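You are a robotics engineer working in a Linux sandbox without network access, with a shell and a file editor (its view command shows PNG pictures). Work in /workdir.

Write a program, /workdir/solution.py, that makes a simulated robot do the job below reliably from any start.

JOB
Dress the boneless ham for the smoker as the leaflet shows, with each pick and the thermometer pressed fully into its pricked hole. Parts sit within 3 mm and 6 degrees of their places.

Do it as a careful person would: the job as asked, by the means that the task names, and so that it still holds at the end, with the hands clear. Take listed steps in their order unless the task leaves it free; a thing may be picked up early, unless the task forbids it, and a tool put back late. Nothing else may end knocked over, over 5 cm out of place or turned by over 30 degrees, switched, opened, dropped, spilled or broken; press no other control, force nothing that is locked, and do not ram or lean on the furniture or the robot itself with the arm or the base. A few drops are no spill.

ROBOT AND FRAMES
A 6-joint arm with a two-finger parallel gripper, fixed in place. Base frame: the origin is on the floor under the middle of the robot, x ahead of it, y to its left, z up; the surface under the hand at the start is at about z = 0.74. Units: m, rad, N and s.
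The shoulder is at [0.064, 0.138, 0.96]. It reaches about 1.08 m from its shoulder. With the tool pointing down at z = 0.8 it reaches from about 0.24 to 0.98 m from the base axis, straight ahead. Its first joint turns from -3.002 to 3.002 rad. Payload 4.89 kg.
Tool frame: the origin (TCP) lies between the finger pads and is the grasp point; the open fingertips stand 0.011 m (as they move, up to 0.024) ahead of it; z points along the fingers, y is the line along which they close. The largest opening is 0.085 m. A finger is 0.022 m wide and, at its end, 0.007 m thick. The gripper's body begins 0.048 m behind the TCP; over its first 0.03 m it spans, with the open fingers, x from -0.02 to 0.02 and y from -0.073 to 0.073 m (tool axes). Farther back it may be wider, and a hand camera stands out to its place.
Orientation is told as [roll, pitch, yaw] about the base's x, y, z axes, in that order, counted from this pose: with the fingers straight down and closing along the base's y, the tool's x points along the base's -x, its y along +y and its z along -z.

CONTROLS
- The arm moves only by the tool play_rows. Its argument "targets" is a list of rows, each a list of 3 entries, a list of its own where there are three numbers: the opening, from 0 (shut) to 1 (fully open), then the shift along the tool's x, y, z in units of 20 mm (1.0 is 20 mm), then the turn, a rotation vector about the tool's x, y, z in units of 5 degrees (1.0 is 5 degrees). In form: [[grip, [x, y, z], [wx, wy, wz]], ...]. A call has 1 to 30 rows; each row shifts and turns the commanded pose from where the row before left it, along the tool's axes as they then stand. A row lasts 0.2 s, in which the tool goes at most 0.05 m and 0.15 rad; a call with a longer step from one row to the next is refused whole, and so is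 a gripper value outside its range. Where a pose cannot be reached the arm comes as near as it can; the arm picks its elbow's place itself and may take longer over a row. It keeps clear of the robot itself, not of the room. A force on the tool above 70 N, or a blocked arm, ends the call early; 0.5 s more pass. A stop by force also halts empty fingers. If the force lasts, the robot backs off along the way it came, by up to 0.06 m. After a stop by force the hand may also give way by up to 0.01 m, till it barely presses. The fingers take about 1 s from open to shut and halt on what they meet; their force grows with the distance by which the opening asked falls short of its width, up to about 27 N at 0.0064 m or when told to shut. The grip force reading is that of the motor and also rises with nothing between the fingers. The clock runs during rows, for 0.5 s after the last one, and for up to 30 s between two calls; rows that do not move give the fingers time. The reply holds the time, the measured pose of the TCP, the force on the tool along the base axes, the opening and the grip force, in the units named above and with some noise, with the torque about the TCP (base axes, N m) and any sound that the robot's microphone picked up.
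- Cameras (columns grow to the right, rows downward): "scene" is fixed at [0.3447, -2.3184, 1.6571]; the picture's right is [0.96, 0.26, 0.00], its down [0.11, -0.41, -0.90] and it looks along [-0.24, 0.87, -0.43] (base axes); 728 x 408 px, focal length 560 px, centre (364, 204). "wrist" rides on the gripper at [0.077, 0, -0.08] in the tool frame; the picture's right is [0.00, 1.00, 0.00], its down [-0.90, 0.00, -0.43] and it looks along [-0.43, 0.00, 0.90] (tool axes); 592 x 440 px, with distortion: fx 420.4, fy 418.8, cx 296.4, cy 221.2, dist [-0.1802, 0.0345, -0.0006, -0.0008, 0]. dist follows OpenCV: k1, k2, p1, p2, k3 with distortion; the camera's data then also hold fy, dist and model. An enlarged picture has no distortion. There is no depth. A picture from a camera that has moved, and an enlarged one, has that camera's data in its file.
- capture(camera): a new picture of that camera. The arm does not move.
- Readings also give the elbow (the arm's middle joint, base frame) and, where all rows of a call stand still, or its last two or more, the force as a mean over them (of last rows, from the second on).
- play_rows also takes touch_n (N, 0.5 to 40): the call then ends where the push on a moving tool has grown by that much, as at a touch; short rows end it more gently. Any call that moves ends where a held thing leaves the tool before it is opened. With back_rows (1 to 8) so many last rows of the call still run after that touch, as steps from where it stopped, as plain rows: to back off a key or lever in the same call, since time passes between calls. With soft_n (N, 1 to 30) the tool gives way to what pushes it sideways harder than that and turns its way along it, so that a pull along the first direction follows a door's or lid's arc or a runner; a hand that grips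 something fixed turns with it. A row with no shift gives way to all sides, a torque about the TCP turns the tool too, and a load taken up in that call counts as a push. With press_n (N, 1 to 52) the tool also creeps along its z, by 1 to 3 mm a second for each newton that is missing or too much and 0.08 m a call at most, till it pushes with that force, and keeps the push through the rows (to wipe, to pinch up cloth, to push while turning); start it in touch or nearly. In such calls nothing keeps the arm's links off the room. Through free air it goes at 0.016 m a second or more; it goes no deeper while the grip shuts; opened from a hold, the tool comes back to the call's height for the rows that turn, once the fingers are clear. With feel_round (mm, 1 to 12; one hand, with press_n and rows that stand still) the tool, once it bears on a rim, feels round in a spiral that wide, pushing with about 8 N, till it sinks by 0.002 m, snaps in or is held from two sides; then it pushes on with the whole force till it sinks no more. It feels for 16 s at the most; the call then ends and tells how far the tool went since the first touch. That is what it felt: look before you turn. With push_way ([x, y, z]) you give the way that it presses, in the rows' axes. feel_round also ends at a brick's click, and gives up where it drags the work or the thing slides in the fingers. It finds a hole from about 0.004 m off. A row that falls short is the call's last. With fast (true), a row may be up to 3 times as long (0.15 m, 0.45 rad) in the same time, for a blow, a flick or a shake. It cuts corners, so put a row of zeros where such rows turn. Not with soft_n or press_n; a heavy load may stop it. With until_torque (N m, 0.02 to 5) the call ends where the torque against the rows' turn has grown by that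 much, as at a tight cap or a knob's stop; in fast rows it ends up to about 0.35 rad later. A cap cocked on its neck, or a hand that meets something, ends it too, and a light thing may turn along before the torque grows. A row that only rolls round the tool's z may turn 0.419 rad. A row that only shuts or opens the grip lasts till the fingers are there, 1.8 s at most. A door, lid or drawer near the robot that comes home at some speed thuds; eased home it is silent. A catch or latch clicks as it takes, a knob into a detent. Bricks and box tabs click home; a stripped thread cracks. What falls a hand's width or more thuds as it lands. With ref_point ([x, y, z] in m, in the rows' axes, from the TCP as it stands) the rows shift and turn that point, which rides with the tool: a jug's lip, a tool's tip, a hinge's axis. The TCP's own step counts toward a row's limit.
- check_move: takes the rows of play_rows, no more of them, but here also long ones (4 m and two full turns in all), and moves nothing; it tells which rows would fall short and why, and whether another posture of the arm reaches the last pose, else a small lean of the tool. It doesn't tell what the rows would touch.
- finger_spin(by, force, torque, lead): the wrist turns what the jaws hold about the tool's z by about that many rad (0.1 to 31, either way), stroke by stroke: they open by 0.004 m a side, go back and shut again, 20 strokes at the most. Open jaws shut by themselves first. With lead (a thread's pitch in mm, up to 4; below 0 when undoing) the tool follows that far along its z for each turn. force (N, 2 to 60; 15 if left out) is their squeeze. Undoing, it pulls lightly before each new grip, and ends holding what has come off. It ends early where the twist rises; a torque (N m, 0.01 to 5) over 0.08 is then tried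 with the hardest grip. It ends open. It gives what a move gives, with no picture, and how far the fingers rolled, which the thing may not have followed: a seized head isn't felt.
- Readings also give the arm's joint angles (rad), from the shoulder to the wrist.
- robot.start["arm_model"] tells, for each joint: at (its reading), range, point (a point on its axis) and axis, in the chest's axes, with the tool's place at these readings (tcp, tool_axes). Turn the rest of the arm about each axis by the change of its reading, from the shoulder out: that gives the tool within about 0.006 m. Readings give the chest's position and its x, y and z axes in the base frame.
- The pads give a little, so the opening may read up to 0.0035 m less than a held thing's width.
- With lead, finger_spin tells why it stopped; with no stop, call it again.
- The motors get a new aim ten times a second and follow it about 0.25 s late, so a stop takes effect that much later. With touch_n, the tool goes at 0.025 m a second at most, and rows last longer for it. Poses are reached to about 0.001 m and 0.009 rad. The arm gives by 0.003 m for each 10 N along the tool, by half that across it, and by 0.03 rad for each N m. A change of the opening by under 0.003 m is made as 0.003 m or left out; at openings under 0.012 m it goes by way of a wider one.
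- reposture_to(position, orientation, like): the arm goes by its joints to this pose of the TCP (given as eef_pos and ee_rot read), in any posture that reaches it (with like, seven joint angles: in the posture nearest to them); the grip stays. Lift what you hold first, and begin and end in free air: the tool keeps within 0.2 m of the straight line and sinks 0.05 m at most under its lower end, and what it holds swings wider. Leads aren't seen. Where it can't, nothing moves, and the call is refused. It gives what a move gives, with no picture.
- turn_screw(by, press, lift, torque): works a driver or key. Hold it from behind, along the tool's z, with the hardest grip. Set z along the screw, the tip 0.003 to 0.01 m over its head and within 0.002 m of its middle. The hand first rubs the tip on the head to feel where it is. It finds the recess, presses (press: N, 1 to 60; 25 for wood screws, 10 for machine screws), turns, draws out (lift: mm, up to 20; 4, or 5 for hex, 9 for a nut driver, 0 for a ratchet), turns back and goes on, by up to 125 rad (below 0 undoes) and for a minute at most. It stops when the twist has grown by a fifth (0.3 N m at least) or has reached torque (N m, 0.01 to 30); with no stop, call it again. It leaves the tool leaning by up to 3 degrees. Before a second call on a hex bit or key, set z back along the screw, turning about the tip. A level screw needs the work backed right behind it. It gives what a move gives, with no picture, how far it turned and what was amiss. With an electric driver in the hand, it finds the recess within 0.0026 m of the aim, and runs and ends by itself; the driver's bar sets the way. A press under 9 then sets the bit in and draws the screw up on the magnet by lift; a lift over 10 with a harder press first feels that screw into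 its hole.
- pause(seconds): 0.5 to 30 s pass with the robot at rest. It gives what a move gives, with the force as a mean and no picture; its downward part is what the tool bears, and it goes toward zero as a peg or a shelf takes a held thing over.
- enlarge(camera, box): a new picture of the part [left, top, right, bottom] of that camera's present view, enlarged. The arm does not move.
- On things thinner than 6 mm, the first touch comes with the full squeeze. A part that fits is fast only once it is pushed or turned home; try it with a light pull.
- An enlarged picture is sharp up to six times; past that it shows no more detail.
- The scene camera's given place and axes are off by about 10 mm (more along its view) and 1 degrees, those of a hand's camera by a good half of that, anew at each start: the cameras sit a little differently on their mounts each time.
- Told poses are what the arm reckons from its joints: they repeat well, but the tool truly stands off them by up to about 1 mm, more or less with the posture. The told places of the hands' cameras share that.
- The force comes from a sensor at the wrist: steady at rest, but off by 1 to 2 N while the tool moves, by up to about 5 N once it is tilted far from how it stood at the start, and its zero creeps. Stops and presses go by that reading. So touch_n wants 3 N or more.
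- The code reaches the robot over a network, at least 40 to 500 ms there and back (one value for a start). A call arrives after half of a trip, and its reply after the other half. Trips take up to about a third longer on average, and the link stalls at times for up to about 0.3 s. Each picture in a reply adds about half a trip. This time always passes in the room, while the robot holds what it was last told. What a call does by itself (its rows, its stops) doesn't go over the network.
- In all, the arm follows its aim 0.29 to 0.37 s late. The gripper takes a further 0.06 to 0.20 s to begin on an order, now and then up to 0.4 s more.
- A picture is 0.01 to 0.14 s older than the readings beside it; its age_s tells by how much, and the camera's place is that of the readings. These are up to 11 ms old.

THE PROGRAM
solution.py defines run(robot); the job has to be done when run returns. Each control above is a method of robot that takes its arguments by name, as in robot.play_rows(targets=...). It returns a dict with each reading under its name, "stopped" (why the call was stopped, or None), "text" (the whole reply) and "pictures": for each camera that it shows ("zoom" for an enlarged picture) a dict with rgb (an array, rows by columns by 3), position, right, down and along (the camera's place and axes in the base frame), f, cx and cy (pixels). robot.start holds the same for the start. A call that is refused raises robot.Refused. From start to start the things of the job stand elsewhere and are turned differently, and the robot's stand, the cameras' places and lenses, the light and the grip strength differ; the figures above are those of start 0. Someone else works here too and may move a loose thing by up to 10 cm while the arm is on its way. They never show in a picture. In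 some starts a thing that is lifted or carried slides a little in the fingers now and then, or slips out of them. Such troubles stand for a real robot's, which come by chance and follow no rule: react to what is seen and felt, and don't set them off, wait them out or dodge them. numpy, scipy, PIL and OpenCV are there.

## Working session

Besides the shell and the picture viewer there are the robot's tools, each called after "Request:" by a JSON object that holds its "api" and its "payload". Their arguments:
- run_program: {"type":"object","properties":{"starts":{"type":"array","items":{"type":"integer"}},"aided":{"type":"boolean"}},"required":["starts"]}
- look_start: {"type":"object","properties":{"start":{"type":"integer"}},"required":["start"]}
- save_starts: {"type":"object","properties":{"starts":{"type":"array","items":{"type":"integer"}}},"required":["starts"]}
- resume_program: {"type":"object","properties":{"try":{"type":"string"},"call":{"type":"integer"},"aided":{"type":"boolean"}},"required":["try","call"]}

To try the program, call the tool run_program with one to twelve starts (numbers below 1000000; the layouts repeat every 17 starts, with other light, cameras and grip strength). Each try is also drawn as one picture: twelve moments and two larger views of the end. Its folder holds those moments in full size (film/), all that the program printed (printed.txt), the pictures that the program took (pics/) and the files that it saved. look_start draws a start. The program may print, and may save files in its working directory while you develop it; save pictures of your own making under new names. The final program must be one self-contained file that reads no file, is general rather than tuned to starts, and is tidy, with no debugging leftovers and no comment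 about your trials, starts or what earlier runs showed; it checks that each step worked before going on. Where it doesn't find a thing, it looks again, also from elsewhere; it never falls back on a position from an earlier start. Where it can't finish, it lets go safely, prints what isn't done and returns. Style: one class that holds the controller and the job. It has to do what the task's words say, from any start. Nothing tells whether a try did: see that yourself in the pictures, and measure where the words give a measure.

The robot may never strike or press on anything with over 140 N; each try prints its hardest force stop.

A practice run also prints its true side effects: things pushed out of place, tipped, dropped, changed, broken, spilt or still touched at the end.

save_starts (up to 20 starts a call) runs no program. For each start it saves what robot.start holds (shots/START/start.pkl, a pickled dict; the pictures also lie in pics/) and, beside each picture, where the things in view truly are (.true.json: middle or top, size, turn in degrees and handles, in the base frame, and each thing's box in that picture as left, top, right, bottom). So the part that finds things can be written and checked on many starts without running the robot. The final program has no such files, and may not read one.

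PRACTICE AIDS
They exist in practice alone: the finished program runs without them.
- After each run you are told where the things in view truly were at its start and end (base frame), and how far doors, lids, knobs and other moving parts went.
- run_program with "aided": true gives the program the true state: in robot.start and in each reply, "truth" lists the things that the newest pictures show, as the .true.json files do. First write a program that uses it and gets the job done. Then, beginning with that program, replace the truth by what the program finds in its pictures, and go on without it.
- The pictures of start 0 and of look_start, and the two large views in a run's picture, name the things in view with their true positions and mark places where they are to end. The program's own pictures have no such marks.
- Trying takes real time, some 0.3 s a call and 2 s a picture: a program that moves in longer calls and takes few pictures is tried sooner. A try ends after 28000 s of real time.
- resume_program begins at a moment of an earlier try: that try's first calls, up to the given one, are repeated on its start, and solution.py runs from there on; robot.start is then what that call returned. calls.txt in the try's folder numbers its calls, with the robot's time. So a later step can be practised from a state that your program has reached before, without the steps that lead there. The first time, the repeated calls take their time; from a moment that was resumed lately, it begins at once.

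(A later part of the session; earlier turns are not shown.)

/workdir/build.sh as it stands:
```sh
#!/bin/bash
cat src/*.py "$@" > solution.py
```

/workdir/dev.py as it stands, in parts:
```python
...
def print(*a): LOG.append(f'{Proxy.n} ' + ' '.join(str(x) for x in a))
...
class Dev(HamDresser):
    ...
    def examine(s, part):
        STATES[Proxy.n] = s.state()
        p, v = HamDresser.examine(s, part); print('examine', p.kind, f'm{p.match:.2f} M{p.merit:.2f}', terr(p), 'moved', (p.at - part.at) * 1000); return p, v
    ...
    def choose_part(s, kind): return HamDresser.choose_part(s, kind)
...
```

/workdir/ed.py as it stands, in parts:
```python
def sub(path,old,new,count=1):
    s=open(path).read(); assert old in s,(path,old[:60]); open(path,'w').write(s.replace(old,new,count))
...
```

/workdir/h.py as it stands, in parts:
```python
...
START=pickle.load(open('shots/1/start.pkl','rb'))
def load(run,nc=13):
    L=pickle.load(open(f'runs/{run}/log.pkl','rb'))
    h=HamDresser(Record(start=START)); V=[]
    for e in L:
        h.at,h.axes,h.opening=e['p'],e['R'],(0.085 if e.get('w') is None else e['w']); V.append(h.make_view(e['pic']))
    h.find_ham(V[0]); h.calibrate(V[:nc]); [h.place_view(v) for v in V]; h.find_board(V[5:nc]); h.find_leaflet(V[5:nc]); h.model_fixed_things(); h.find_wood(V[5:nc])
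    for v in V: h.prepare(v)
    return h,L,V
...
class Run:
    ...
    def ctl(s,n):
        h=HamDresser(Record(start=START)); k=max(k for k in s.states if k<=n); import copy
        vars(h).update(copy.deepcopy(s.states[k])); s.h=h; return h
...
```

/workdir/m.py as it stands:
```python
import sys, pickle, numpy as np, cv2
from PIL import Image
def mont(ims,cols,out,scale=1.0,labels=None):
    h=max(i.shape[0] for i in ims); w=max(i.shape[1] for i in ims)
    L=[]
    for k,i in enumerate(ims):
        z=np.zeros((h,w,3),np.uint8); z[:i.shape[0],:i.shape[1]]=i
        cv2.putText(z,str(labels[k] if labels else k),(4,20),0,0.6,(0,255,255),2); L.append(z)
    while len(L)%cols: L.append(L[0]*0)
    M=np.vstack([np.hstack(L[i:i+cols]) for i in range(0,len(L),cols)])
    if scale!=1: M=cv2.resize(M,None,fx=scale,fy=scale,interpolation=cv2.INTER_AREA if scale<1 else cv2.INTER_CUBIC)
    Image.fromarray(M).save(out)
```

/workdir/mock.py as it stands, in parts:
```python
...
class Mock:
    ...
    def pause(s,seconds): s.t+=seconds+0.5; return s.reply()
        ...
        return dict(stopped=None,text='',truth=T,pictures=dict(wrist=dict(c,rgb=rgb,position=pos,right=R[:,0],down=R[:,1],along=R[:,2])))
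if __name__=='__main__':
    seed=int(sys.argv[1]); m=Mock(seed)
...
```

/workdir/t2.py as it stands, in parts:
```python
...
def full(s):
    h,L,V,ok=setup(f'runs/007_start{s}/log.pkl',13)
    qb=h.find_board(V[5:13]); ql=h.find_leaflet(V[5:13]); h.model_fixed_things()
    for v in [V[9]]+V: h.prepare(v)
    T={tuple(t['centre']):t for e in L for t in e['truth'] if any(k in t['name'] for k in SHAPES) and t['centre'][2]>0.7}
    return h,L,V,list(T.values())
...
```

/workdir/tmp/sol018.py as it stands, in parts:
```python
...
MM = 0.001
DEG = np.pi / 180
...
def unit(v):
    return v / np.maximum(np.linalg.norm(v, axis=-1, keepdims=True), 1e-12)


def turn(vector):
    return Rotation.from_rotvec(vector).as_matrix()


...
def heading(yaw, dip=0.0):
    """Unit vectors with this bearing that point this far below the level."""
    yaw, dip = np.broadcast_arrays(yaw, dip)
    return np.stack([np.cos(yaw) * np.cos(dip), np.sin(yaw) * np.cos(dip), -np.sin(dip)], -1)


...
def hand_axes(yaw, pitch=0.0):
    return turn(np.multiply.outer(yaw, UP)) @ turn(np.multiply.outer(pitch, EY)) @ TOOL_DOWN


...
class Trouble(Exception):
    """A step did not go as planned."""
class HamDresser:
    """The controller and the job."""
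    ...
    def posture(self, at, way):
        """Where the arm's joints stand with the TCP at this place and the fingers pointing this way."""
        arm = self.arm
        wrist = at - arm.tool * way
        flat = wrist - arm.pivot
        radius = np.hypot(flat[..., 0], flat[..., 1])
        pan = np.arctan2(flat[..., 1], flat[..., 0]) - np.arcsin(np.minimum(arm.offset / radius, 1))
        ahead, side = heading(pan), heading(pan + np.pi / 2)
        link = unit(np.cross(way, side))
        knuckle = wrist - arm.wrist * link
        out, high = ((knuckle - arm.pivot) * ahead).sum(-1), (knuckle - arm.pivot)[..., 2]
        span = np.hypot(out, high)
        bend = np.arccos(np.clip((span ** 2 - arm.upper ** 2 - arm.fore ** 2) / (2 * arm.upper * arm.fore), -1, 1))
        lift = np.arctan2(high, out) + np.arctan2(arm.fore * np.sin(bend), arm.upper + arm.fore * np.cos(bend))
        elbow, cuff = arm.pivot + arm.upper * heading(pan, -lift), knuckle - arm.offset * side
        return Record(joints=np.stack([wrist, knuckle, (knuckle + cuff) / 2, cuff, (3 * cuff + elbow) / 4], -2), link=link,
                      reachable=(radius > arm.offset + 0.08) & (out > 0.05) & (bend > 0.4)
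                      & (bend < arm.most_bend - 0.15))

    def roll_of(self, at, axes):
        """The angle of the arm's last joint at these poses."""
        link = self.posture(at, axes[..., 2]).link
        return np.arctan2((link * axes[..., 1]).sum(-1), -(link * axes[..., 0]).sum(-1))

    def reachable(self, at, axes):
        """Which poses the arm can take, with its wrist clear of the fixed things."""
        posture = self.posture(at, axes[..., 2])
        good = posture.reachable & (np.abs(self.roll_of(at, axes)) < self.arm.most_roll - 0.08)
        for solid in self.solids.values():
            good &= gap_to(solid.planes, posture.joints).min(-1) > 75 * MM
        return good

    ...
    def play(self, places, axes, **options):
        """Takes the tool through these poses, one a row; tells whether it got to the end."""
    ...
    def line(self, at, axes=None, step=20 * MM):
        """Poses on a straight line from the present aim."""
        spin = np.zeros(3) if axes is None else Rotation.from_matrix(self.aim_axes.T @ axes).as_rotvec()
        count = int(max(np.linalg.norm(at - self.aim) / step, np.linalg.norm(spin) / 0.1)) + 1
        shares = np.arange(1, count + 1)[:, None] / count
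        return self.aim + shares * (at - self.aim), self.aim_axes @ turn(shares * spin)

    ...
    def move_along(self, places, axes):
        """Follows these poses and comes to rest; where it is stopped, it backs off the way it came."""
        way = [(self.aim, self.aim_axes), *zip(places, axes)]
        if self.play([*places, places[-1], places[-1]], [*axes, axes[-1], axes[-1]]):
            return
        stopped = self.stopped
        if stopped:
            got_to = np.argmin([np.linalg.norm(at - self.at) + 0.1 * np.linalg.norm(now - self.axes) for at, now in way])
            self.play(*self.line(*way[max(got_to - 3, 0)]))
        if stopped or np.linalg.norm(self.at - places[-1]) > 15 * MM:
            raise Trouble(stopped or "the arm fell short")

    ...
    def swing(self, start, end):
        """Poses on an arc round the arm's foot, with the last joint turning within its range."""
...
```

```bash
cd /workdir && cat src/30_look.py; cat h.py
```

```text
    # ---------------------------------------------------------------- looking round

    def picture(self):
        """A picture from the hand's camera; further moves count from the pose that it gives."""
        view = self.make_view(self.robot.capture(camera="wrist")["pictures"]["wrist"])
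        self.aim, self.aim_axes = self.at, self.axes
        if self.wood is not None:
            self.aim, self.aim_axes = view.tool_at, view.tool_axes
            self.prepare(view)
        return view

    def look(self, target, offset, roll=None):
        """A picture of a point from this offset, or from the nearest side that the arm can get to."""
        roll = np.clip(self.roll_of(self.aim, self.aim_axes), -2, 2) if roll is None else roll
        spins = turn(np.arange(0, 360, 10)[:, None] * DEG * UP)
        easier = self.ease(target + offset) + 0.3 * UP
        for pull in np.arange(0, 0.4, 0.025):
            eye = target + offset + pull * easier
            along = unit(target - eye)
            axes = np.array([*across(along), along]).T @ spins @ LENS_AXES.T
            at = eye - axes @ LENS
            cost = 3 * np.arccos(-axes[:, 2, 2]) ** 2 + np.abs(self.roll_of(at, axes) - roll)
            for best in np.argsort(cost):
                pose = at[best:best + 1], axes[best:best + 1]
                if self.reachable(at[best] + [[0, 0, 0], [0, 0, 0.03]], axes[best]).all() and self.clearance(*pose)[0] > 28 * MM:
                    self.travel(at[best], axes[best])
                    return self.picture()
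        raise Trouble("there is no place to look from")

    def search_ham(self):
        """Looks down along arcs round the arm's foot, from the start outward, till the ham shows."""
        start = bearing(self.at - self.arm.pivot)
        for far, turned in itertools.product((0.6, 0.75, 0.45), np.array([0, 30, -30, 60, -60, 90, -90]) * DEG):
            if not turned or -30 * DEG < start + turned < 80 * DEG:
                spot = np.r_[(self.arm.pivot + far * heading(start + turned))[:2], TABLE_HEIGHT]
                view = self.look(spot, 0.53 * UP, roll=0)
                if self.find_ham(view):
                    return view
        raise Trouble("the ham is not to be seen")

    def on_board(self, x, y, z=0.0):
        return self.placed(self.board, np.array([[x, y, z]]))[0]

    def find_work_place(self):
        """Finds the ham, calibrates the camera on it, and finds the board, the leaflet and the parts."""
        views = [self.search_ham()]
        self.table = TABLE_HEIGHT
        self.board = np.r_[self.ham.at[:2], self.ham.yaw]
        self.leaflet = np.r_[self.on_board(0, 0.17)[:2], self.ham.yaw]
        self.model_fixed_things()
        axes = turn(UP * self.ham.yaw)
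        for attempt in range(3):
            for offset, roll in [((0, 0.03, 0.24), 0), ((0.07, -0.03, 0.23), -1.5), ((-0.07, -0.03, 0.23), 1.5),
                                 ((0, -0.16, 0.2), 0)]:
                views.append(self.look(self.ham.at, axes @ offset + 0.03 * attempt * UP, roll))
            wide = self.survey_views(attempt)
            views += wide
            if self.calibrate(views):
                for view in views:
                    self.place_view(view)
                if self.find_board(wide) > 0.3:
                    break
        else:
            raise Trouble("the ham's holes and the racks can't be made out")
        self.find_leaflet(wide)
        self.model_fixed_things()
        self.find_wood(wide)
        self.loose = self.find_parts([self.prepare(view) for view in views[1:]])

    def survey_views(self, variant):
        """Pictures that cover the board and the table round it; each variant has them from other places."""
        shift, lean = (0.07 * heading(self.board[2] + k * variant) * min(variant, 1) for k in (2.4, 4.0))
        views = []
        for x, y, from_x, from_y in [(-0.3, -0.07, 0, -0.03), (-0.3, 0.07, -0.03, 0.03), (0.1, 0.07, 0.05, 0.02),
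                                     (0.2275, 0.06, 0, 0.04), (0.42, 0.05, 0.02, 0), (0.42, -0.1, 0.03, -0.02),
                                     (0.2275, -0.09, 0, -0.04), (0.05, -0.12, 0.05, -0.06)]:
            offset = turn(UP * self.board[2]) @ [from_x, from_y, 0.42]
            views.append(self.look(self.on_board(x, y) + shift, offset + lean, roll=0))
        return views

    def survey(self):
        self.surveys += 1
        self.loose = self.find_parts(self.survey_views(self.surveys))

    def close_views(self, part, count):
        """Pictures of a part from sides that lie well apart and that nothing fixed hides it from."""
        skin = part_skin(part, 6 * MM)
        ways = heading(*box_corners([self.board[2] + np.arange(0, 360, 30) * DEG, np.array([-80, -68, -56]) * DEG]).T)
        middle = (part.at + part_tip(part)) / 2
        worth = []
        for eye in middle + 0.24 * ways:
            rays = (skin - eye).astype(np.float32)
            hidden = np.min([ray_entry(solid.planes, eye, rays) for solid in self.solids.values()], 0) < 0.985
            far = np.linalg.norm((eye - self.arm.pivot)[:2])
            worth.append(1 - hidden.mean() - 2 * max(abs(far - 0.55) - 0.17, 0))
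        worth = np.array(worth) + 0.03 * self.rng.random(len(ways))
        views = []
        for _ in range(count):
            views.append(self.look(middle, 0.24 * ways[worth.argmax()]))
            worth -= 0.7 * np.maximum(1 - np.linalg.norm(ways - unit(views[-1].at - middle), axis=1) / 0.75, 0)
        return views

    def examine(self, part):
        """Looks closely at a loose part and its neighbours; gives the part as it now lies, and the pictures."""
        views = self.close_views(part, 3)
        found = self.find_parts(views, part.at)
        unseen = [other for other in self.loose if np.linalg.norm(other.at - part.at) > 0.03
                  and not any(overlaps(new, other.kind, other.at) for new in found)
                  and self.may_be_there(views, other)]
        self.loose = []
        for kind, holes in STEPS:
            self.loose += [other for other in found + unseen if other.kind == kind][:len(self.missing(kind, holes))]
        same = [new for new in found if new.kind == part.kind]
        if not same:
            raise Trouble(f"the {part.kind} is no longer there")
        return min(same, key=lambda new: np.linalg.norm(new.at - part.at)), views

    def may_be_there(self, views, part):
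        """False where the pictures show a part's place well, and it is empty."""
        showing = [view for view in views if self.visible(view, part_skin(part, 8 * MM)).mean() > 0.6]
        return len(showing) < 2 or self.refit(showing, part, 1.5 * MM, 3 * DEG).match > 0.25

    def seen_near(self, view, part, shifts, turns):
        """The part where one picture shows it, after about these shifts and turns at most."""
        freedom = np.array([np.r_[shift, 0, 0, 0] for shift in shifts] + [np.r_[0, 0, 0, spin] for spin in turns])
        return self.search_edges([view], part, freedom)

    def see_held(self, give):
        """The held part as a new picture shows it, in tool axes, with how well it matches.

        One picture tells little of distance, so the part is taken to have slid along the given line, if at all.
        """
        view = self.picture()
        part, jaws = moved(self.held, view.tool_at, view.tool_axes), view.tool_axes[:, 1]
        sight, lean = unit(part.at - view.at), (8 if part.kind in PICKS else 3) * DEG
        firm = unit(np.cross(jaws, view.tool_axes @ give))
        found = self.seen_near(view, part, [3 * MM * np.cross(sight, jaws), 0.7 * MM * jaws, 0.7 * MM * sight],
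                               [lean * jaws, 0.6 * lean * np.cross(jaws, part.axis)])
        found.at = found.at - sight * ((found.at - part.at) @ firm) / (sight @ firm)
        fit = self.fit_edges([view], found, MM, 2 * MM, firm, jaws)
        return moved(fit, -view.tool_at @ view.tool_axes, view.tool_axes.T), found.match

    def find_released(self, part, hole):
        """Where the part just let go at this hole has come to rest."""
        view = self.picture()
        seat = self.holes[hole] + SEAT[part.kind] * UP
        ahead = unit((seat - view.at) * [1, 1, 0])
        aside, half = np.cross(UP, ahead), (part.at[2] - seat[2]) / 2 * UP
        if part.kind == "ring":
            found = self.seen_near(view, Record(kind="ring", at=seat, axis=-UP), [2 * MM * ahead, 2 * MM * aside], [])
        else:
            found = self.seen_near(view, Record(kind=part.kind, at=seat + half, axis=-UP),
                                   [half, MM * aside, 0.3 * MM * ahead], [DEG * ahead, DEG * aside])
        fit = self.fit_edges([view], found, MM, 2 * MM, UP if part.kind == "ring" else ahead)
        if found.match > 0.3 and self.hole_reached(fit, [hole]) is not None:
            self.loose.append(fit)
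            return fit
        self.loose.append(part)
        return self.examine(part)[0]

    def inspect(self):
        """Checks in two pictures that all that was placed is still so; what is not counts as loose again."""
        self.asked = WIDEST
        views = [self.look(self.ham.at, turn(UP * self.ham.yaw) @ [x, -0.04, 0.25]) for x in (-0.09, 0.09)]
        for (kind, hole), part in list(self.home.items()):
            fit = self.refit(views, part, MM, 2 * DEG)
            off = fit.at - self.holes[hole] - SEAT[kind] * UP
            if fit.match < 0.25 or np.linalg.norm(off[:2]) > 2.5 * MM or abs(off[2]) > 3.5 * MM:
                del self.home[kind, hole]
                self.loose.append(part)
import sys,pickle,time,os
os.system('cd /workdir; cat src/*.py > tmp/lib%d.py; mv tmp/lib%d.py lib.py'%(os.getpid(),os.getpid()))
from lib import *
from m import mont
np.set_printoptions(precision=1,suppress=True,linewidth=200)
START=pickle.load(open('shots/1/start.pkl','rb'))
def load(run,nc=13):
    L=pickle.load(open(f'runs/{run}/log.pkl','rb'))
    h=HamDresser(Record(start=START)); V=[]
    for e in L:
        h.at,h.axes,h.opening=e['p'],e['R'],(0.085 if e.get('w') is None else e['w']); V.append(h.make_view(e['pic']))
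    h.find_ham(V[0]); h.calibrate(V[:nc]); [h.place_view(v) for v in V]; h.find_board(V[5:nc]); h.find_leaflet(V[5:nc]); h.model_fixed_things(); h.find_wood(V[5:nc])
    for v in V: h.prepare(v)
    return h,L,V
OFF={'ring':0,'cherry':.01,'kumquat':.01,'thermometer':.047}
def terr(p,T):
    c=p.at+p.axis*OFF[p.kind]; T=[t for t in T if p.kind in t['name']]
    if not T: return np.ones(3),0,None
    t=min(T,key=lambda t:np.linalg.norm(t['centre']-c))
    return (c-t['centre'])*1000, angle_between(p.axis,-UP)/DEG-t['tilt'], t
def draw(h,view,parts,centre=None,half=70,scale=3):
    im=cv2.resize(view.rgb.astype(np.uint8),None,fx=scale,fy=scale,interpolation=cv2.INTER_CUBIC)
    for p,col in zip(parts,[(0,255,255),(255,0,255)]*19):
        P,_=part_outline(p,view.at)
        for u in (h.project(view,P)[0]+0.5)*scale: cv2.circle(im,(int(u[0]),int(u[1])),1 if scale>2 else 0,col,-1)
    if centre is None: return im
    u=h.project(view,centre)[0]*scale; x,y=int(u[0]),int(u[1]); r=int(half*scale)
    return im[max(y-r,0):max(y+r,1),max(x-r,0):max(x+r,1)]
from PIL import Image
class Run:
    def __init__(s,name):
        s.name=name; d=pickle.load(open(f'runs/{name}/log.pkl','rb')); s.pics={p['n']:p for p in d['pics']}; s.states=d['states']
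        import glob; fs=sorted(glob.glob(f'runs/{name}/pics/*_wrist.png'),key=lambda f:int(f.split('/')[-1].split('_')[0]))[1:]; s.files=dict(zip(s.pics,fs))
    def ctl(s,n):
        h=HamDresser(Record(start=START)); k=max(k for k in s.states if k<=n); import copy
        vars(h).update(copy.deepcopy(s.states[k])); s.h=h; return h
    def rgb(s,n): return np.array(Image.open(s.files[n]).convert('RGB'))
    def view(s,n,h=None):
        h=h or s.h; e=s.pics[n]; keep=h.at,h.axes,h.opening
        h.at,h.axes,h.opening=e['p'],e['R'],e['w']; v=h.prepare(h.make_view(dict(e['pic'],rgb=s.rgb(n)))); h.at,h.axes,h.opening=keep
        v.truth=e['truth']; v.n=n; return v
    def between(s,a,b): return [n for n in s.pics if a<n<=b]
```

```bash
cd /workdir && export OMP_NUM_THREADS=1; ls runs/018_start6 | head -20; cat > t25.py <<'E'
from h import *
np.set_printoptions(precision=3)
R=Run('018_start6'); h=R.ctl(305)
print(h.at,h.aim,h.roll_of(h.at,h.axes), h.arm)
class Rb:
    def play_rows(s,targets,**k):
        raise SystemExit
def ma(places,axes):
    for p,a in zip(places,axes):
        po=h.posture(p,a[:,2])
        print(p,a[:,2],h.roll_of(p,a).round(2),po.reachable,'knuckle',po.joints[1], 'link',po.link)
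    raise SystemExit
h.move_along=ma
h.rng=np.random.default_rng(0)
for p in h.loose: print(p.kind,p.at)
part=h.choose_part('kumquat'); print(part)
h.examine(part)
E
python t25.py; python - <<'E'
import pickle
s=pickle.load(open('/workdir/shots/6/start.pkl','rb'));print(s['arm_model'])
E
```

```text
calls.txt
film
film.png
log.pkl
log.txt
pics
printed.txt
solution.py
[0.388 0.322 1.006] [0.388 0.322 1.006] -1.9142045892093773 namespace(pivot=array([ 0.06, -0.  ,  0.96]), offset=np.float64(0.13401871999999998), upper=np.float64(0.4250230354958334), fore=np.float64(0.3920167705850722), wrist=np.float64(0.09999245999999998), tool=np.float64(0.24210884000000002), most_roll=3.05433, most_bend=2.86234)
kumquat [0.706 0.113 0.751]
kumquat [0.694 0.07  0.75 ]
kumquat [0.403 0.134 0.763]
kumquat [0.555 0.08  0.763]
thermometer [0.547 0.146 0.852]
namespace(kind='kumquat', at=array([0.403, 0.134, 0.763]), axis=array([-0.951,  0.233,  0.205]), quality=0.8050328493118286, match=0.49656701454749475, merit=np.float64(1.8378280619740215))
[0.389 0.286 0.98 ] [ 0.21  -0.06  -0.976] -1.92 True knuckle [0.251 0.254 1.201] link [0.871 0.465 0.159]
[0.386 0.25  0.954] [ 0.208 -0.18  -0.962] -1.92 True knuckle [0.247 0.248 1.176] link [0.883 0.457 0.105]
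[0.38  0.215 0.928] [ 0.202 -0.3   -0.932] -1.93 True knuckle [0.242 0.242 1.148] link [0.891 0.451 0.048]
[0.371 0.181 0.9  ] [ 0.194 -0.415 -0.889] -1.93 True knuckle [0.234 0.237 1.117] link [ 0.895  0.446 -0.013]
[0.371 0.181 0.9  ] [ 0.194 -0.415 -0.889] -1.93 True knuckle [0.234 0.237 1.117] link [ 0.895  0.446 -0.013]
{'at': [0.30561, 0.04939, 0.0, 1.64061, 1.69105, 1.57132, 0.30491], 'range': [[-2.96706, 2.96706], [-1.65806, 1.95477], [0.0, 0.0], [0.03491, 2.86234], [-1.15192, 4.76475], [-2.96706, 2.96706], [-3.05433, 3.05433]], 'point': [[0.06, 0.0, 0.0], [0.0185, 0.1316, 0.0], [0.0185, 0.1316, 0.0], [0.0779, 0.013, 0.4245], [0.4491, 0.1301, 0.3779], [0.4109, 0.2512, 0.3779], [0.5064, 0.2812, 0.278]], 'axis': [[0.0, 0.0, 1.0], [-0.3008, 0.9537, 0.0], [0.0, 0.0, 0.0], [-0.3008, 0.9537, 0.0], [0.3008, -0.9537, 0.0], [-0.9537, -0.3008, -0.0011], [0.0012, -0.0002, -1.0]], 'slides': [False, False, False, False, False, False, False], 'tcp': [0.5066, 0.2812, 0.1359], 'tool_axes': [[-1.0, -0.0007, -0.0012], [-0.0007, 1.0, -0.0002], [0.0012, -0.0002, -1.0]]}
```

```bash
cd /workdir && ls runs/018_start6/film runs/018_start6/*.png 2>/dev/null; cat runs/018_start6/printed.txt | tail -20
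```

```text
runs/018_start6/film.png

runs/018_start6/film:
00_0s.png
01_30s.png
02_74s.png
03_101s.png
04_128s.png
05_168s.png
06_238s.png
07_305s.png
08_386s.png
09_498s.png
10_620s.png
11_739s.png
```

View /workdir/runs/018_start6/film/11_739s.png

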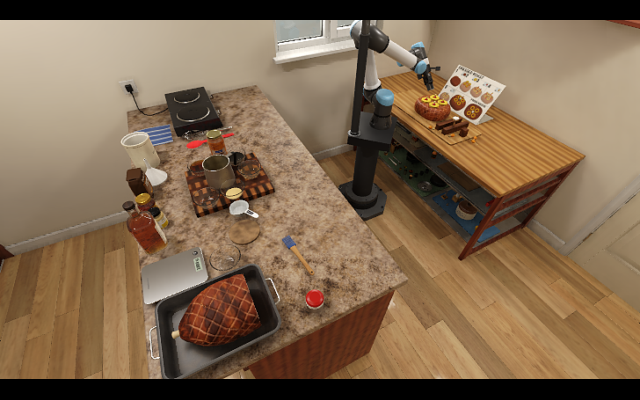

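```bash
cd /workdir && cat > solution.py <<'E'
def run(robot):
    print(robot.start['text'])
    print(robot.pause(seconds=0.5)['text'])
    for z in (-0.5,):
        print(robot.check_move(targets=[[1,[0,0,z],[0,0,0]]])['text'])
        print(robot.play_rows(targets=[[1,[0,0,z],[0,0,0]]]*3)['text'])
E
```

```text
(no output)
```

Request:
{"api": "resume_program", "payload": {"try": "018_start6", "call": 306}}

```text
start 6: the program ran to its end; ended at 722 s after 3 calls; force stops 0; side effects: none; picture: runs/019_start6/film.png
truly, at the start (base frame, m): pineapple ring middle [0.243, 0.473, 0.758], turned -51.0 degrees; pineapple ring middle [0.273, 0.687, 0.756], turned 171.0 degrees; cherry pick middle [0.543, 0.029, 0.764], turned 95.0 degrees; cherry pick middle [0.369, 0.111, 0.752], turned 44.0 degrees; cherry pick middle [0.484, 0.055, 0.764], turned -152.0 degrees; cherry pick middle [0.662, 0.264, 0.764], turned -95.0 degrees; kumquat pick middle [0.563, 0.086, 0.764], turned -58.0 degrees; kumquat pick middle [0.394, 0.136, 0.764], turned 70.0 degrees; kumquat pick middle [0.701, 0.062, 0.75], turned -146.0 degrees; kumquat pick middle [0.71, 0.122, 0.752], turned -19.0 degrees; meat thermometer middle [0.548, 0.146, 0.805], turned 103.0 degrees; boneless ham middle [0.394, 0.359, 0.797], turned -45.0 degrees; carving board middle [0.387, 0.351, 0.773], turned -45.0 degrees; ham garnish leaflet middle [0.636, 0.522, 0.873], turned -43.0 degrees
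truly, at the end (base frame, m): pineapple ring middle [0.394, 0.417, 0.848], turned -80.0 degrees; pineapple ring middle [0.395, 0.302, 0.848], turned -58.0 degrees; pineapple ring middle [0.453, 0.359, 0.848], turned 40.0 degrees; pineapple ring middle [0.335, 0.36, 0.848], turned 130.0 degrees; cherry pick middle [0.394, 0.3, 0.842], turned 101.0 degrees; kumquat pick middle [0.563, 0.086, 0.764], turned -58.0 degrees; kumquat pick middle [0.394, 0.136, 0.764], turned 70.0 degrees; meat thermometer middle [0.548, 0.146, 0.805], turned 103.0 degrees; boneless ham middle [0.394, 0.359, 0.797], turned -45.0 degrees; carving board middle [0.387, 0.351, 0.773], turned -45.0 degrees
truly, parts that move: brown carton left bottom flap turns from 90 (shut) to 0 (open) degrees: 0 at the start, 0 to 0 on the way, 0 at the end; brown carton front bottom flap turns from 90 (shut) to 0 (open) degrees: 0 at the start, 0 to 0 on the way, 0 at the end; brown carton left wall turns from 90 (shut) to 0 (open) degrees: 2 at the start, 2 to 2 on the way, 2 at the end; brown carton back bottom flap turns from 90 (shut) to 0 (open) degrees: 0 at the start, 0 to 0 on the way, 0 at the end
time_s: 719.6
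eef_pos: [0.3325, 0.2119, 1.0053]
ee_rot: [0.557, 0.414, -2.719]
ft_force: [0.4, 0.2, 0.1]
wrist_torque: [0.03, 0.06, 0.0]
grip_width: 0.0851
finger_force: 0.1
joint angles: [0.693, -0.335, 0.0, 2.417, 2.32, 2.215, -2.831]
elbow: [-0.052, -0.0838, 1.3612]
out of reach, approached as far as the arm can: row 10 (row 10: the arm would meet the robot's body; short by 0.011 m and 0.122 rad)
joints allow a turn about the tool's z of: [5.76, -0.175]
chest position: [-0.0001, -0.0001, 0.96]
chest axes: [[1.0, 0.0, 0.0], [0.0, 1.0, 0.0], [0.0, 0.0, 1.0]]
time_s: 720.8
eef_pos: [0.3326, 0.2119, 1.0052]
ee_rot: [0.555, 0.414, -2.721]
ft_force: [0.4, 0.0, 0.1]
mean force: [0.33, 0.13, 0.01]
wrist_torque: [0.05, 0.07, 0.01]
grip_width: 0.0851
finger_force: 0.0
joint angles: [0.693, -0.335, 0.0, 2.416, 2.318, 2.215, -2.829]
elbow: [-0.052, -0.0838, 1.3612]
chest position: [-0.0001, -0.0001, 0.96]
chest axes: [[1.0, 0.0, 0.0], [0.0, 1.0, 0.0], [0.0, 0.0, 1.0]]
would fall short: row 1 (row 1: the arm would meet the robot's body; short by 0.01 m and 0.0 rad; no clear posture reaches the last pose from here; it does with the tool turned by [0.227, 0.105, 0.105] rad about the base axes)
time_s: 721.9
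eef_pos: [0.3326, 0.2119, 1.0052]
ee_rot: [0.555, 0.414, -2.721]
ft_force: [0.4, -0.2, -0.1]
wrist_torque: [0.06, 0.07, 0.02]
grip_width: 0.0851
finger_force: 0.0
joint angles: [0.693, -0.335, 0.0, 2.416, 2.318, 2.215, -2.829]
elbow: [-0.052, -0.0838, 1.3612]
out of reach, approached as far as the arm can: row 1 (row 1: the arm would meet the robot's body; short by 0.01 m and 0.0 rad)
joints allow a turn about the tool's z of: [5.76, -0.175]
chest position: [-0.0001, -0.0001, 0.96]
chest axes: [[1.0, 0.0, 0.0], [0.0, 1.0, 0.0], [0.0, 0.0, 1.0]]
```

```bash
cd /workdir && cat > tmp/probe.py <<'E'

import pickle,re
def run(robot):
    h=HamDresser(robot); rng=np.random.default_rng(1); out=[]
    while len(out)<450:
        r=rng.uniform(0.25,0.55); pan=rng.uniform(-50,110)*DEG; z=rng.uniform(0.78,1.28)
        at=np.r_[(h.arm.pivot+r*heading(pan))[:2],z]
        axes=turn(rng.uniform(0,75)*DEG*heading(rng.uniform(0,6.3)))@hand_axes(rng.uniform(0,6.3))
        if not h.reachable(at,axes): continue
        P,A=h.swing((h.at,h.axes),(at,axes))
        ok=h.reachable(P,A)
        if not ok.all() or len(P)>30: continue
        rows=[];a0,R0=h.at,h.axes
        for p,R in zip(P,A):
            rows.append([1,((p-a0)@R0/0.02).tolist(),(Rotation.from_matrix(R0.T@R).as_rotvec()/(5*DEG)).tolist()]); a0,R0=p,R
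        t=robot.check_move(targets=rows)['text']
        out.append((P,A,t))
    pickle.dump(out,open('probe.pkl','wb'))
E
./build.sh tmp/probe.py
```

```text
(no output)
```

Request:
{"api": "run_program", "payload": {"starts": [6,0]}}

```text
start 6: the program ran to its end; ended at 70 s after 450 calls; force stops 0; side effects: none; picture: runs/020_start6/film.png
truly, at the start (base frame, m): pineapple ring middle [0.243, 0.473, 0.758], turned -51.0 degrees; pineapple ring middle [0.273, 0.687, 0.756], turned 171.0 degrees; cherry pick middle [0.543, 0.029, 0.764], turned 95.0 degrees; cherry pick middle [0.369, 0.111, 0.752], turned 44.0 degrees; cherry pick middle [0.484, 0.055, 0.764], turned -152.0 degrees; cherry pick middle [0.662, 0.264, 0.764], turned -95.0 degrees; kumquat pick middle [0.563, 0.086, 0.764], turned -58.0 degrees; kumquat pick middle [0.394, 0.136, 0.764], turned 70.0 degrees; kumquat pick middle [0.701, 0.062, 0.75], turned -146.0 degrees; kumquat pick middle [0.71, 0.122, 0.752], turned -19.0 degrees; meat thermometer middle [0.548, 0.146, 0.805], turned 103.0 degrees; boneless ham middle [0.394, 0.359, 0.797], turned -45.0 degrees; carving board middle [0.387, 0.351, 0.773], turned -45.0 degrees; ham garnish leaflet middle [0.636, 0.522, 0.873], turned -43.0 degrees
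truly, at the end (base frame, m): pineapple ring middle [0.243, 0.473, 0.758], turned -51.0 degrees; pineapple ring middle [0.273, 0.687, 0.756], turned 171.0 degrees; cherry pick middle [0.543, 0.029, 0.764], turned 95.0 degrees; cherry pick middle [0.369, 0.111, 0.752], turned 44.0 degrees; cherry pick middle [0.484, 0.055, 0.764], turned -152.0 degrees; cherry pick middle [0.662, 0.264, 0.764], turned -95.0 degrees; kumquat pick middle [0.563, 0.086, 0.764], turned -58.0 degrees; kumquat pick middle [0.394, 0.136, 0.764], turned 70.0 degrees; kumquat pick middle [0.701, 0.062, 0.75], turned -146.0 degrees; kumquat pick middle [0.71, 0.122, 0.752], turned -19.0 degrees; meat thermometer middle [0.548, 0.146, 0.805], turned 103.0 degrees; boneless ham middle [0.394, 0.359, 0.797], turned -45.0 degrees; carving board middle [0.387, 0.351, 0.773], turned -45.0 degrees; ham garnish leaflet middle [0.636, 0.522, 0.873], turned -43.0 degrees

start 0: the program ran to its end; ended at 175 s after 450 calls; force stops 0; side effects: none; picture: runs/020_start0/film.png
truly, at the start (base frame, m): pineapple ring middle [0.292, 0.712, 0.758], turned -76.0 degrees; pineapple ring middle [0.216, 0.457, 0.758], turned 38.0 degrees; pineapple ring middle [0.129, 0.563, 0.758], turned -64.0 degrees; cherry pick middle [0.623, 0.045, 0.753], turned 93.0 degrees; cherry pick middle [0.557, 0.285, 0.764], turned -53.0 degrees; cherry pick middle [0.578, 0.093, 0.764], turned -2.0 degrees; cherry pick middle [0.726, 0.263, 0.764], turned -12.0 degrees; kumquat pick middle [0.41, 0.138, 0.75], turned 97.0 degrees; kumquat pick middle [0.523, 0.06, 0.752], turned -48.0 degrees; kumquat pick middle [0.452, 0.18, 0.762], turned 125.0 degrees; kumquat pick middle [0.618,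 0.348, 0.764], turned 115.0 degrees; meat thermometer middle [0.678, 0.118, 0.758], turned 179.0 degrees; carving board middle [0.422, 0.387, 0.773], turned -45.0 degrees; boneless ham middle [0.429, 0.394, 0.797], turned -45.0 degrees
truly, at the end (base frame, m): pineapple ring middle [0.292, 0.712, 0.758], turned -76.0 degrees; pineapple ring middle [0.216, 0.457, 0.758], turned 38.0 degrees; pineapple ring middle [0.129, 0.563, 0.758], turned -64.0 degrees; cherry pick middle [0.623, 0.045, 0.753], turned 93.0 degrees; cherry pick middle [0.557, 0.285, 0.764], turned -53.0 degrees; cherry pick middle [0.578, 0.093, 0.764], turned -2.0 degrees; cherry pick middle [0.726, 0.263, 0.764], turned -12.0 degrees; kumquat pick middle [0.41, 0.138, 0.75], turned 97.0 degrees; kumquat pick middle [0.523, 0.06, 0.752], turned -48.0 degrees; kumquat pick middle [0.452, 0.18, 0.762], turned 125.0 degrees; kumquat pick middle [0.618, 0.348, 0.764], turned 115.0 degrees; meat thermometer middle [0.678, 0.118, 0.758], turned 179.0 degrees; carving board middle [0.422, 0.387, 0.773], turned -45.0 degrees; boneless ham middle [0.429, 0.394, 0.797], turned -45.0 degrees
```

```bash
cd /workdir && export OMP_NUM_THREADS=1; cat > t26.py <<'E'
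from h import *
import re,collections
np.set_printoptions(precision=2)
h=HamDresser(Record(start=START))
def joints(at,axes):
    arm=h.arm; way=axes[...,2]
    wrist=at-arm.tool*way; flat=wrist-arm.pivot; radius=np.hypot(flat[...,0],flat[...,1])
    pan=np.arctan2(flat[...,1],flat[...,0])-np.arcsin(np.minimum(arm.offset/radius,1))
    ahead,side=heading(pan),heading(pan+np.pi/2); link=unit(np.cross(way,side)); kn=wrist-arm.wrist*link
    out,high=((kn-arm.pivot)*ahead).sum(-1),(kn-arm.pivot)[...,2]; span=np.hypot(out,high)
    bend=np.arccos(np.clip((span**2-arm.upper**2-arm.fore**2)/(2*arm.upper*arm.fore),-1,1))
    lift=np.arctan2(high,out)+np.arctan2(arm.fore*np.sin(bend),arm.upper+arm.fore*np.cos(bend))
    w1=np.arctan2(link[...,2],(link*ahead).sum(-1))-(lift-bend)
    w2=np.arccos((way*side).sum(-1))
    return np.stack([pan,np.pi/2-lift,bend,w1,w2,h.roll_of(at,axes)],-1)
J=[];B=[];why=collections.Counter();PA=[]
for s in (6,0):
    for P,A,t in pickle.load(open(f'runs/020_start{s}/probe.pkl','rb')):
        m=re.search(r'\(row (\d+): ([^;]*);',t); j=joints(P,A)
        if m:
            k=int(m.group(1))-1; why[m.group(2)]+=1
            J+=list(j[:k+1]);B+=[0]*k+[1]; PA+=list(zip(P,A))[:k+1]
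        else: J+=list(j);B+=[0]*len(j); why[t[:40]]+=1; PA+=list(zip(P,A))
J=np.array(J);B=np.array(B,bool); print(why)
if __name__=='__main__':
    b=J[B]; print(b[np.argsort(b[:,1])][::2])
    import matplotlib; matplotlib.use('Agg'); import matplotlib.pyplot as plt
    f,ax=plt.subplots(1,3,figsize=(15,5))
    for a,(i,k) in zip(ax,[(0,1),(3,4),(2,3)]):
        a.plot(J[~B,i],J[~B,k],'.',ms=1); a.plot(J[B,i],J[B,k],'r.'); a.set_xlabel(i);a.set_ylabel(k)
    f.savefig('tmp/p.png',dpi=80)
E
python t26.py
```

```text
Counter({'every row is in reach': 830, "the arm would meet the robot's body": 70})
[[ 0.57 -0.73  2.51  0.75  2.39  1.66]
 [ 0.54 -0.56  2.17  0.54  1.51 -0.16]
 [-1.62 -0.54  1.68 -1.22  0.98 -2.19]
 [ 0.56 -0.47  2.14  0.53  2.1  -0.5 ]
 [ 0.63 -0.44  2.26  0.75  1.51 -0.11]
 [ 0.6  -0.43  2.21  0.48  2.02 -1.42]
 [ 0.7  -0.42  2.37  0.31  1.09  1.49]
 [ 0.62 -0.42  1.85 -0.02  1.73 -1.75]
 [ 0.61 -0.4   1.91 -0.22  0.73 -2.35]
 [ 0.64 -0.39  2.02  0.24  1.45 -0.79]
 [ 0.66 -0.38  1.88 -0.16  0.76 -2.16]
 [ 0.76 -0.37  2.32  0.53  1.73 -0.5 ]
 [ 0.78 -0.36  1.76 -0.27  0.87  2.39]
 [ 0.7  -0.35  2.13  0.63  1.54  0.04]
 [ 0.72 -0.35  1.76 -0.06  1.73 -1.51]
 [ 0.69 -0.34  2.26  0.34  1.58 -2.54]
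 [ 0.8  -0.34  2.34  0.82  1.43 -0.05]
 [ 0.87 -0.33  2.22  0.44  1.74 -0.34]
 [ 0.73 -0.33  2.14  0.92  2.02  0.33]
 [ 0.78 -0.32  2.27  0.42  1.73 -1.07]
 [ 0.78 -0.32  1.64 -0.27  1.58  1.18]
 [ 0.77 -0.31  1.9   0.19  1.49 -0.52]
 [ 0.92 -0.31  2.11  0.69  1.95 -0.04]
 [ 0.85 -0.3   1.81  0.15  1.94  2.08]
 [ 0.85 -0.3   2.11  0.23  1.56 -0.76]
 [ 0.88 -0.29  2.28  0.63  1.57  0.56]
 [ 1.04 -0.29  2.15  0.59  1.63  0.01]
 [ 1.37 -0.26  2.02  0.53  2.26  0.05]
 [ 1.43 -0.22  1.75 -0.23  1.89 -0.43]
 [ 0.17 -0.14  1.98  0.48  2.57 -2.33]
 [ 1.43 -0.01  2.34  1.24  2.58 -1.84]
 [ 1.35  0.13  2.5   0.93  2.6   0.73]
 [ 1.53  0.23  2.29  0.62  2.6   0.57]
 [ 1.63  0.45  2.39  2.04  2.67  1.26]
 [ 0.8   0.99  2.55  2.95  2.04  1.05]]Traceback (most recent call last):
  File "/workdir/t26.py", line 27, in <module>
    import matplotlib; matplotlib.use('Agg'); import matplotlib.pyplot as plt
    ^^^^^^^^^^^^^^^^^
ModuleNotFoundError: No module named 'matplotlib'
```

```bash
cd /workdir && export OMP_NUM_THREADS=1; cat > t27.py <<'E'
from t26 import *
ims=[]
for (i,k) in [(0,1),(3,4),(5,4)]:
    im=np.full((450,500,3),255,np.uint8); lo,hi=J.min(0),J.max(0)
    px=lambda j:(int(30+460*(j[i]-lo[i])/(hi[i]-lo[i])),int(420-410*(j[k]-lo[k])/(hi[k]-lo[k])))
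    for j in J[~B]: cv2.circle(im,px(j),1,(200,100,0),-1)
    for j in J[B]: cv2.circle(im,px(j),3,(0,0,255),-1)
    cv2.putText(im,f'x j{i} {lo[i]:.2f}..{hi[i]:.2f}  y j{k} {lo[k]:.2f}..{hi[k]:.2f}',(10,440),0,0.5,(0,0,0)); ims.append(im)
cv2.imwrite('tmp/p.png',np.hstack(ims))
A=(J[:,0]>0.4)&(J[:,1]<-0.2)
print(J[B&~A])
for lo in (2.3,2.4,2.5,2.6,2.7): print(lo,((J[:,4]>lo)&~B).sum(),((J[:,4]>lo)&B).sum())
E
python t27.py
```

```text
Counter({'every row is in reach': 830, "the arm would meet the robot's body": 70})
[[ 0.79  0.99  2.55  2.95  2.04  1.05]
 [ 1.63  0.45  2.39  2.04  2.67  1.26]
 [-1.62 -0.54  1.68 -1.22  0.98 -2.19]
 [ 1.53  0.23  2.29  0.62  2.6   0.57]
 [ 0.23 -0.12  1.92  0.36  2.61 -2.36]
 [ 1.35  0.13  2.5   0.93  2.6   0.73]
 [ 1.43 -0.01  2.34  1.24  2.58 -1.84]
 [ 0.8   0.99  2.55  2.95  2.04  1.05]
 [ 1.63  0.45  2.39  2.04  2.67  1.26]
 [-1.63 -0.54  1.68 -1.22  0.98 -2.19]
 [ 1.52  0.23  2.3   0.65  2.61  0.56]
 [ 0.17 -0.14  1.98  0.48  2.57 -2.33]
 [ 1.34  0.14  2.52  0.98  2.61  0.71]
 [ 1.4   0.    2.38  1.35  2.58 -1.9 ]]
2.3 331 13
2.4 204 11
2.5 109 11
2.6 40 8
2.7 13 0
```

View /workdir/tmp/p.png

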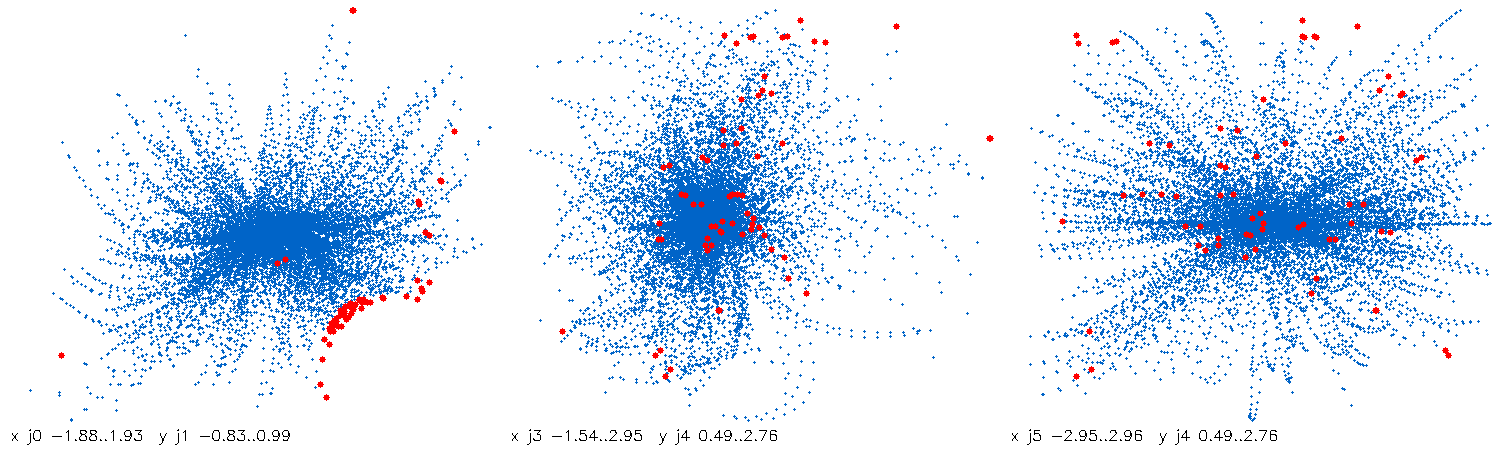

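```bash
cd /workdir && cat ed.py; export OMP_NUM_THREADS=1; python - <<'E'
from ed import *
sub(M,'''        return Record(joints=np.stack([wrist, knuckle, (knuckle + cuff) / 2, cuff, (3 * cuff + elbow) / 4], -2), link=link,
                      reachable=(radius > arm.offset + 0.08) & (out > 0.05) & (bend > 0.4)
                      & (bend < arm.most_bend - 0.15))''','''        within_range = (radius > arm.offset + 0.08) & (out > 0.05) & (bend > 0.4) & (bend < arm.most_bend - 0.15)
        clear_of_mast = np.maximum(pan - 0.42, 0) * (lift - np.pi / 2 - 0.18) < 0.025
        wrist_open = (way * side).sum(-1) > -0.8
        return Record(joints=np.stack([wrist, knuckle, (knuckle + cuff) / 2, cuff, (3 * cuff + elbow) / 4], -2),
                      link=link, reachable=within_range & clear_of_mast & wrist_open)''')
sub(M,'''        stopped = self.stopped
        if stopped:
            got_to = np.argmin([np.linalg.norm(at - self.at) + 0.1 * np.linalg.norm(now - self.axes) for at, now in way])
            self.play(*self.line(*way[max(got_to - 3, 0)]))
        if stopped or np.linalg.norm(self.at - places[-1]) > 15 * MM:
            raise Trouble(stopped or "the arm fell short")''','''        if self.stopped or np.linalg.norm(self.at - places[-1]) > 15 * MM:
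            trouble = Trouble(self.stopped or "the arm fell short")
            got_to = np.argmin([np.linalg.norm(at - self.at) + 0.1 * np.linalg.norm(now - self.axes) for at, now in way])
            self.play(*self.line(*way[max(got_to - 3, 0)]))
            raise trouble''')
E
awk '$1<=130' runs/018_start14/log.txt | cut -c1-190
```

```text
def sub(path,old,new,count=1):
    s=open(path).read(); assert old in s,(path,old[:60]); open(path,'w').write(s.replace(old,new,count))
def between(path,a,b,new):
    s=open(path).read(); i=s.index(a); j=s.index(b,i) if b else len(s); open(path,'w').write(s[:i]+new+s[j:])
H,M,S,P,L,N,J,D='src/00_head.py','src/10_move.py','src/20_see.py','src/25_parts.py','src/30_look.py','src/40_plan.py','src/50_job.py','dev.py'
26 board q 1.95
26 found ['ri2.3', 'ri2.2', 'ri2.2', 'ri2.1', 'ch2.1', 'ch2.0', 'ch1.9', 'ch1.8', 'ku2.0', 'ku1.9', 'ku1.8', 'ku1.8', 'th1.7'] table 739.3
26 == advance ring [1, 2, 3, 4] t=49
32 examine ring m0.61 M1.99 err [-0.8 -1.8 -0.7] dtilt 1 tilt 0 moved [ 0.2  0.5 -0.1]
32 take ring cost 0.4 D w 70 open 84 lean -1 ay 0.00 tilt 0 
35   feel 6.0 True [-0.3 -0.6  0.1] F [ 0.3  0.8 -0.7]
37   grips  69.5>70.6:0.0 64.5>66.3:10.8
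38   last look 0.53 held w 66.3 asked 64.5 f 9.9
40 measure m 0.41 lean -0 dat [-0.   0.6  1.2] dtip [0.1 0.7 1.3] err [-1.9 -0.6 -1.2] dtilt 1 tilt 1
42   feel 4.0 True [ 0.5 -0.3 -0.4] F [-0.3  0.3 -0.1]
45 released m0.61 off [ 1.  -0.8 -0. ] letgo [ 0.6 -0.2  1.6] err [-0.9 -1.4 -0.9] dtilt 0 tilt 0
45 == advance ring [2, 3, 4] t=115
51 examine ring m0.60 M2.10 err [-0.5 -2.2 -1.2] dtilt 1 tilt 0 moved [-0.8 -0.3 -1.7]
51 take ring cost 0.7 D w 70 open 84 lean -1 ay 0.00 tilt 0 
54   feel 6.0 True [ 1.2  0.7 -0.3] F [0.7 0.2 0.5]
56   stop: stopped in row 2: the held thing left the tool; the commanded pose is now the measured one F [0.1 0.7 0.3]
57   stop: stopped in row 2: the held thing left the tool; the commanded pose is now the measured one F [ 0.  -0.1 -0.1]
59   grips  69.5>69.8:0.0 64.5>65.1:2.4 61.2>63.2:9.9
61 Trying again: the jaws missed the ring.
79 survey ['ri2.3', 'ri2.2', 'ri2.2', 'ch2.0', 'ch2.0', 'ch2.0', 'ch1.8', 'ku1.9', 'ku1.9', 'ku1.8', 'ku1.8', 'th1.6']
79 == advance ring [2, 3, 4] t=184
85 examine ring m0.63 M2.19 err [-0.5 -2.4 -0.6] dtilt 1 tilt 0 moved [-0.5  0.4 -1.7]
85 take ring cost 0.4 D w 70 open 84 lean -1 ay 0.00 tilt 0 
88   feel 6.0 True [ 0.7 -0.2 -0.1] F [0.3 0.1 0.6]
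90   stop: stopped in row 2: the held thing left the tool; the commanded pose is now the measured one F [-0.2  0.5  0.7]
92   grips  69.5>69.8:0.0 64.5>65.5:1.5 61.2>63.2:9.9
94 Trying again: the jaws missed the ring.
112 survey ['ri2.1', 'ri2.1', 'ri2.1', 'ch2.1', 'ch1.9', 'ch1.9', 'ch1.8', 'ku1.9', 'ku1.9', 'ku1.8', 'ku1.8', 'th1.6']
112 == advance ring [2, 3, 4] t=271
118 examine ring m0.54 M1.96 err [ 0.1 -1.5 -2. ] dtilt 2 tilt 0 moved [ 1.   0.5 -1.6]
118 take ring cost 1.6 D w 70 open 84 lean -2 ay -0.00 tilt 0 
121   feel 6.0 True [ 0.4  0.3 -0.1] F [-0.3  0.1  0.7]
123   stop: stopped in row 2: the held thing left the tool; the commanded pose is now the measured one F [-0.2  0.   0.1]
125   grips  69.5>69.4:0.1 64.5>65.5:1.8 61.2>63.2:11.1
127 Trying again: the jaws missed the ring.
```

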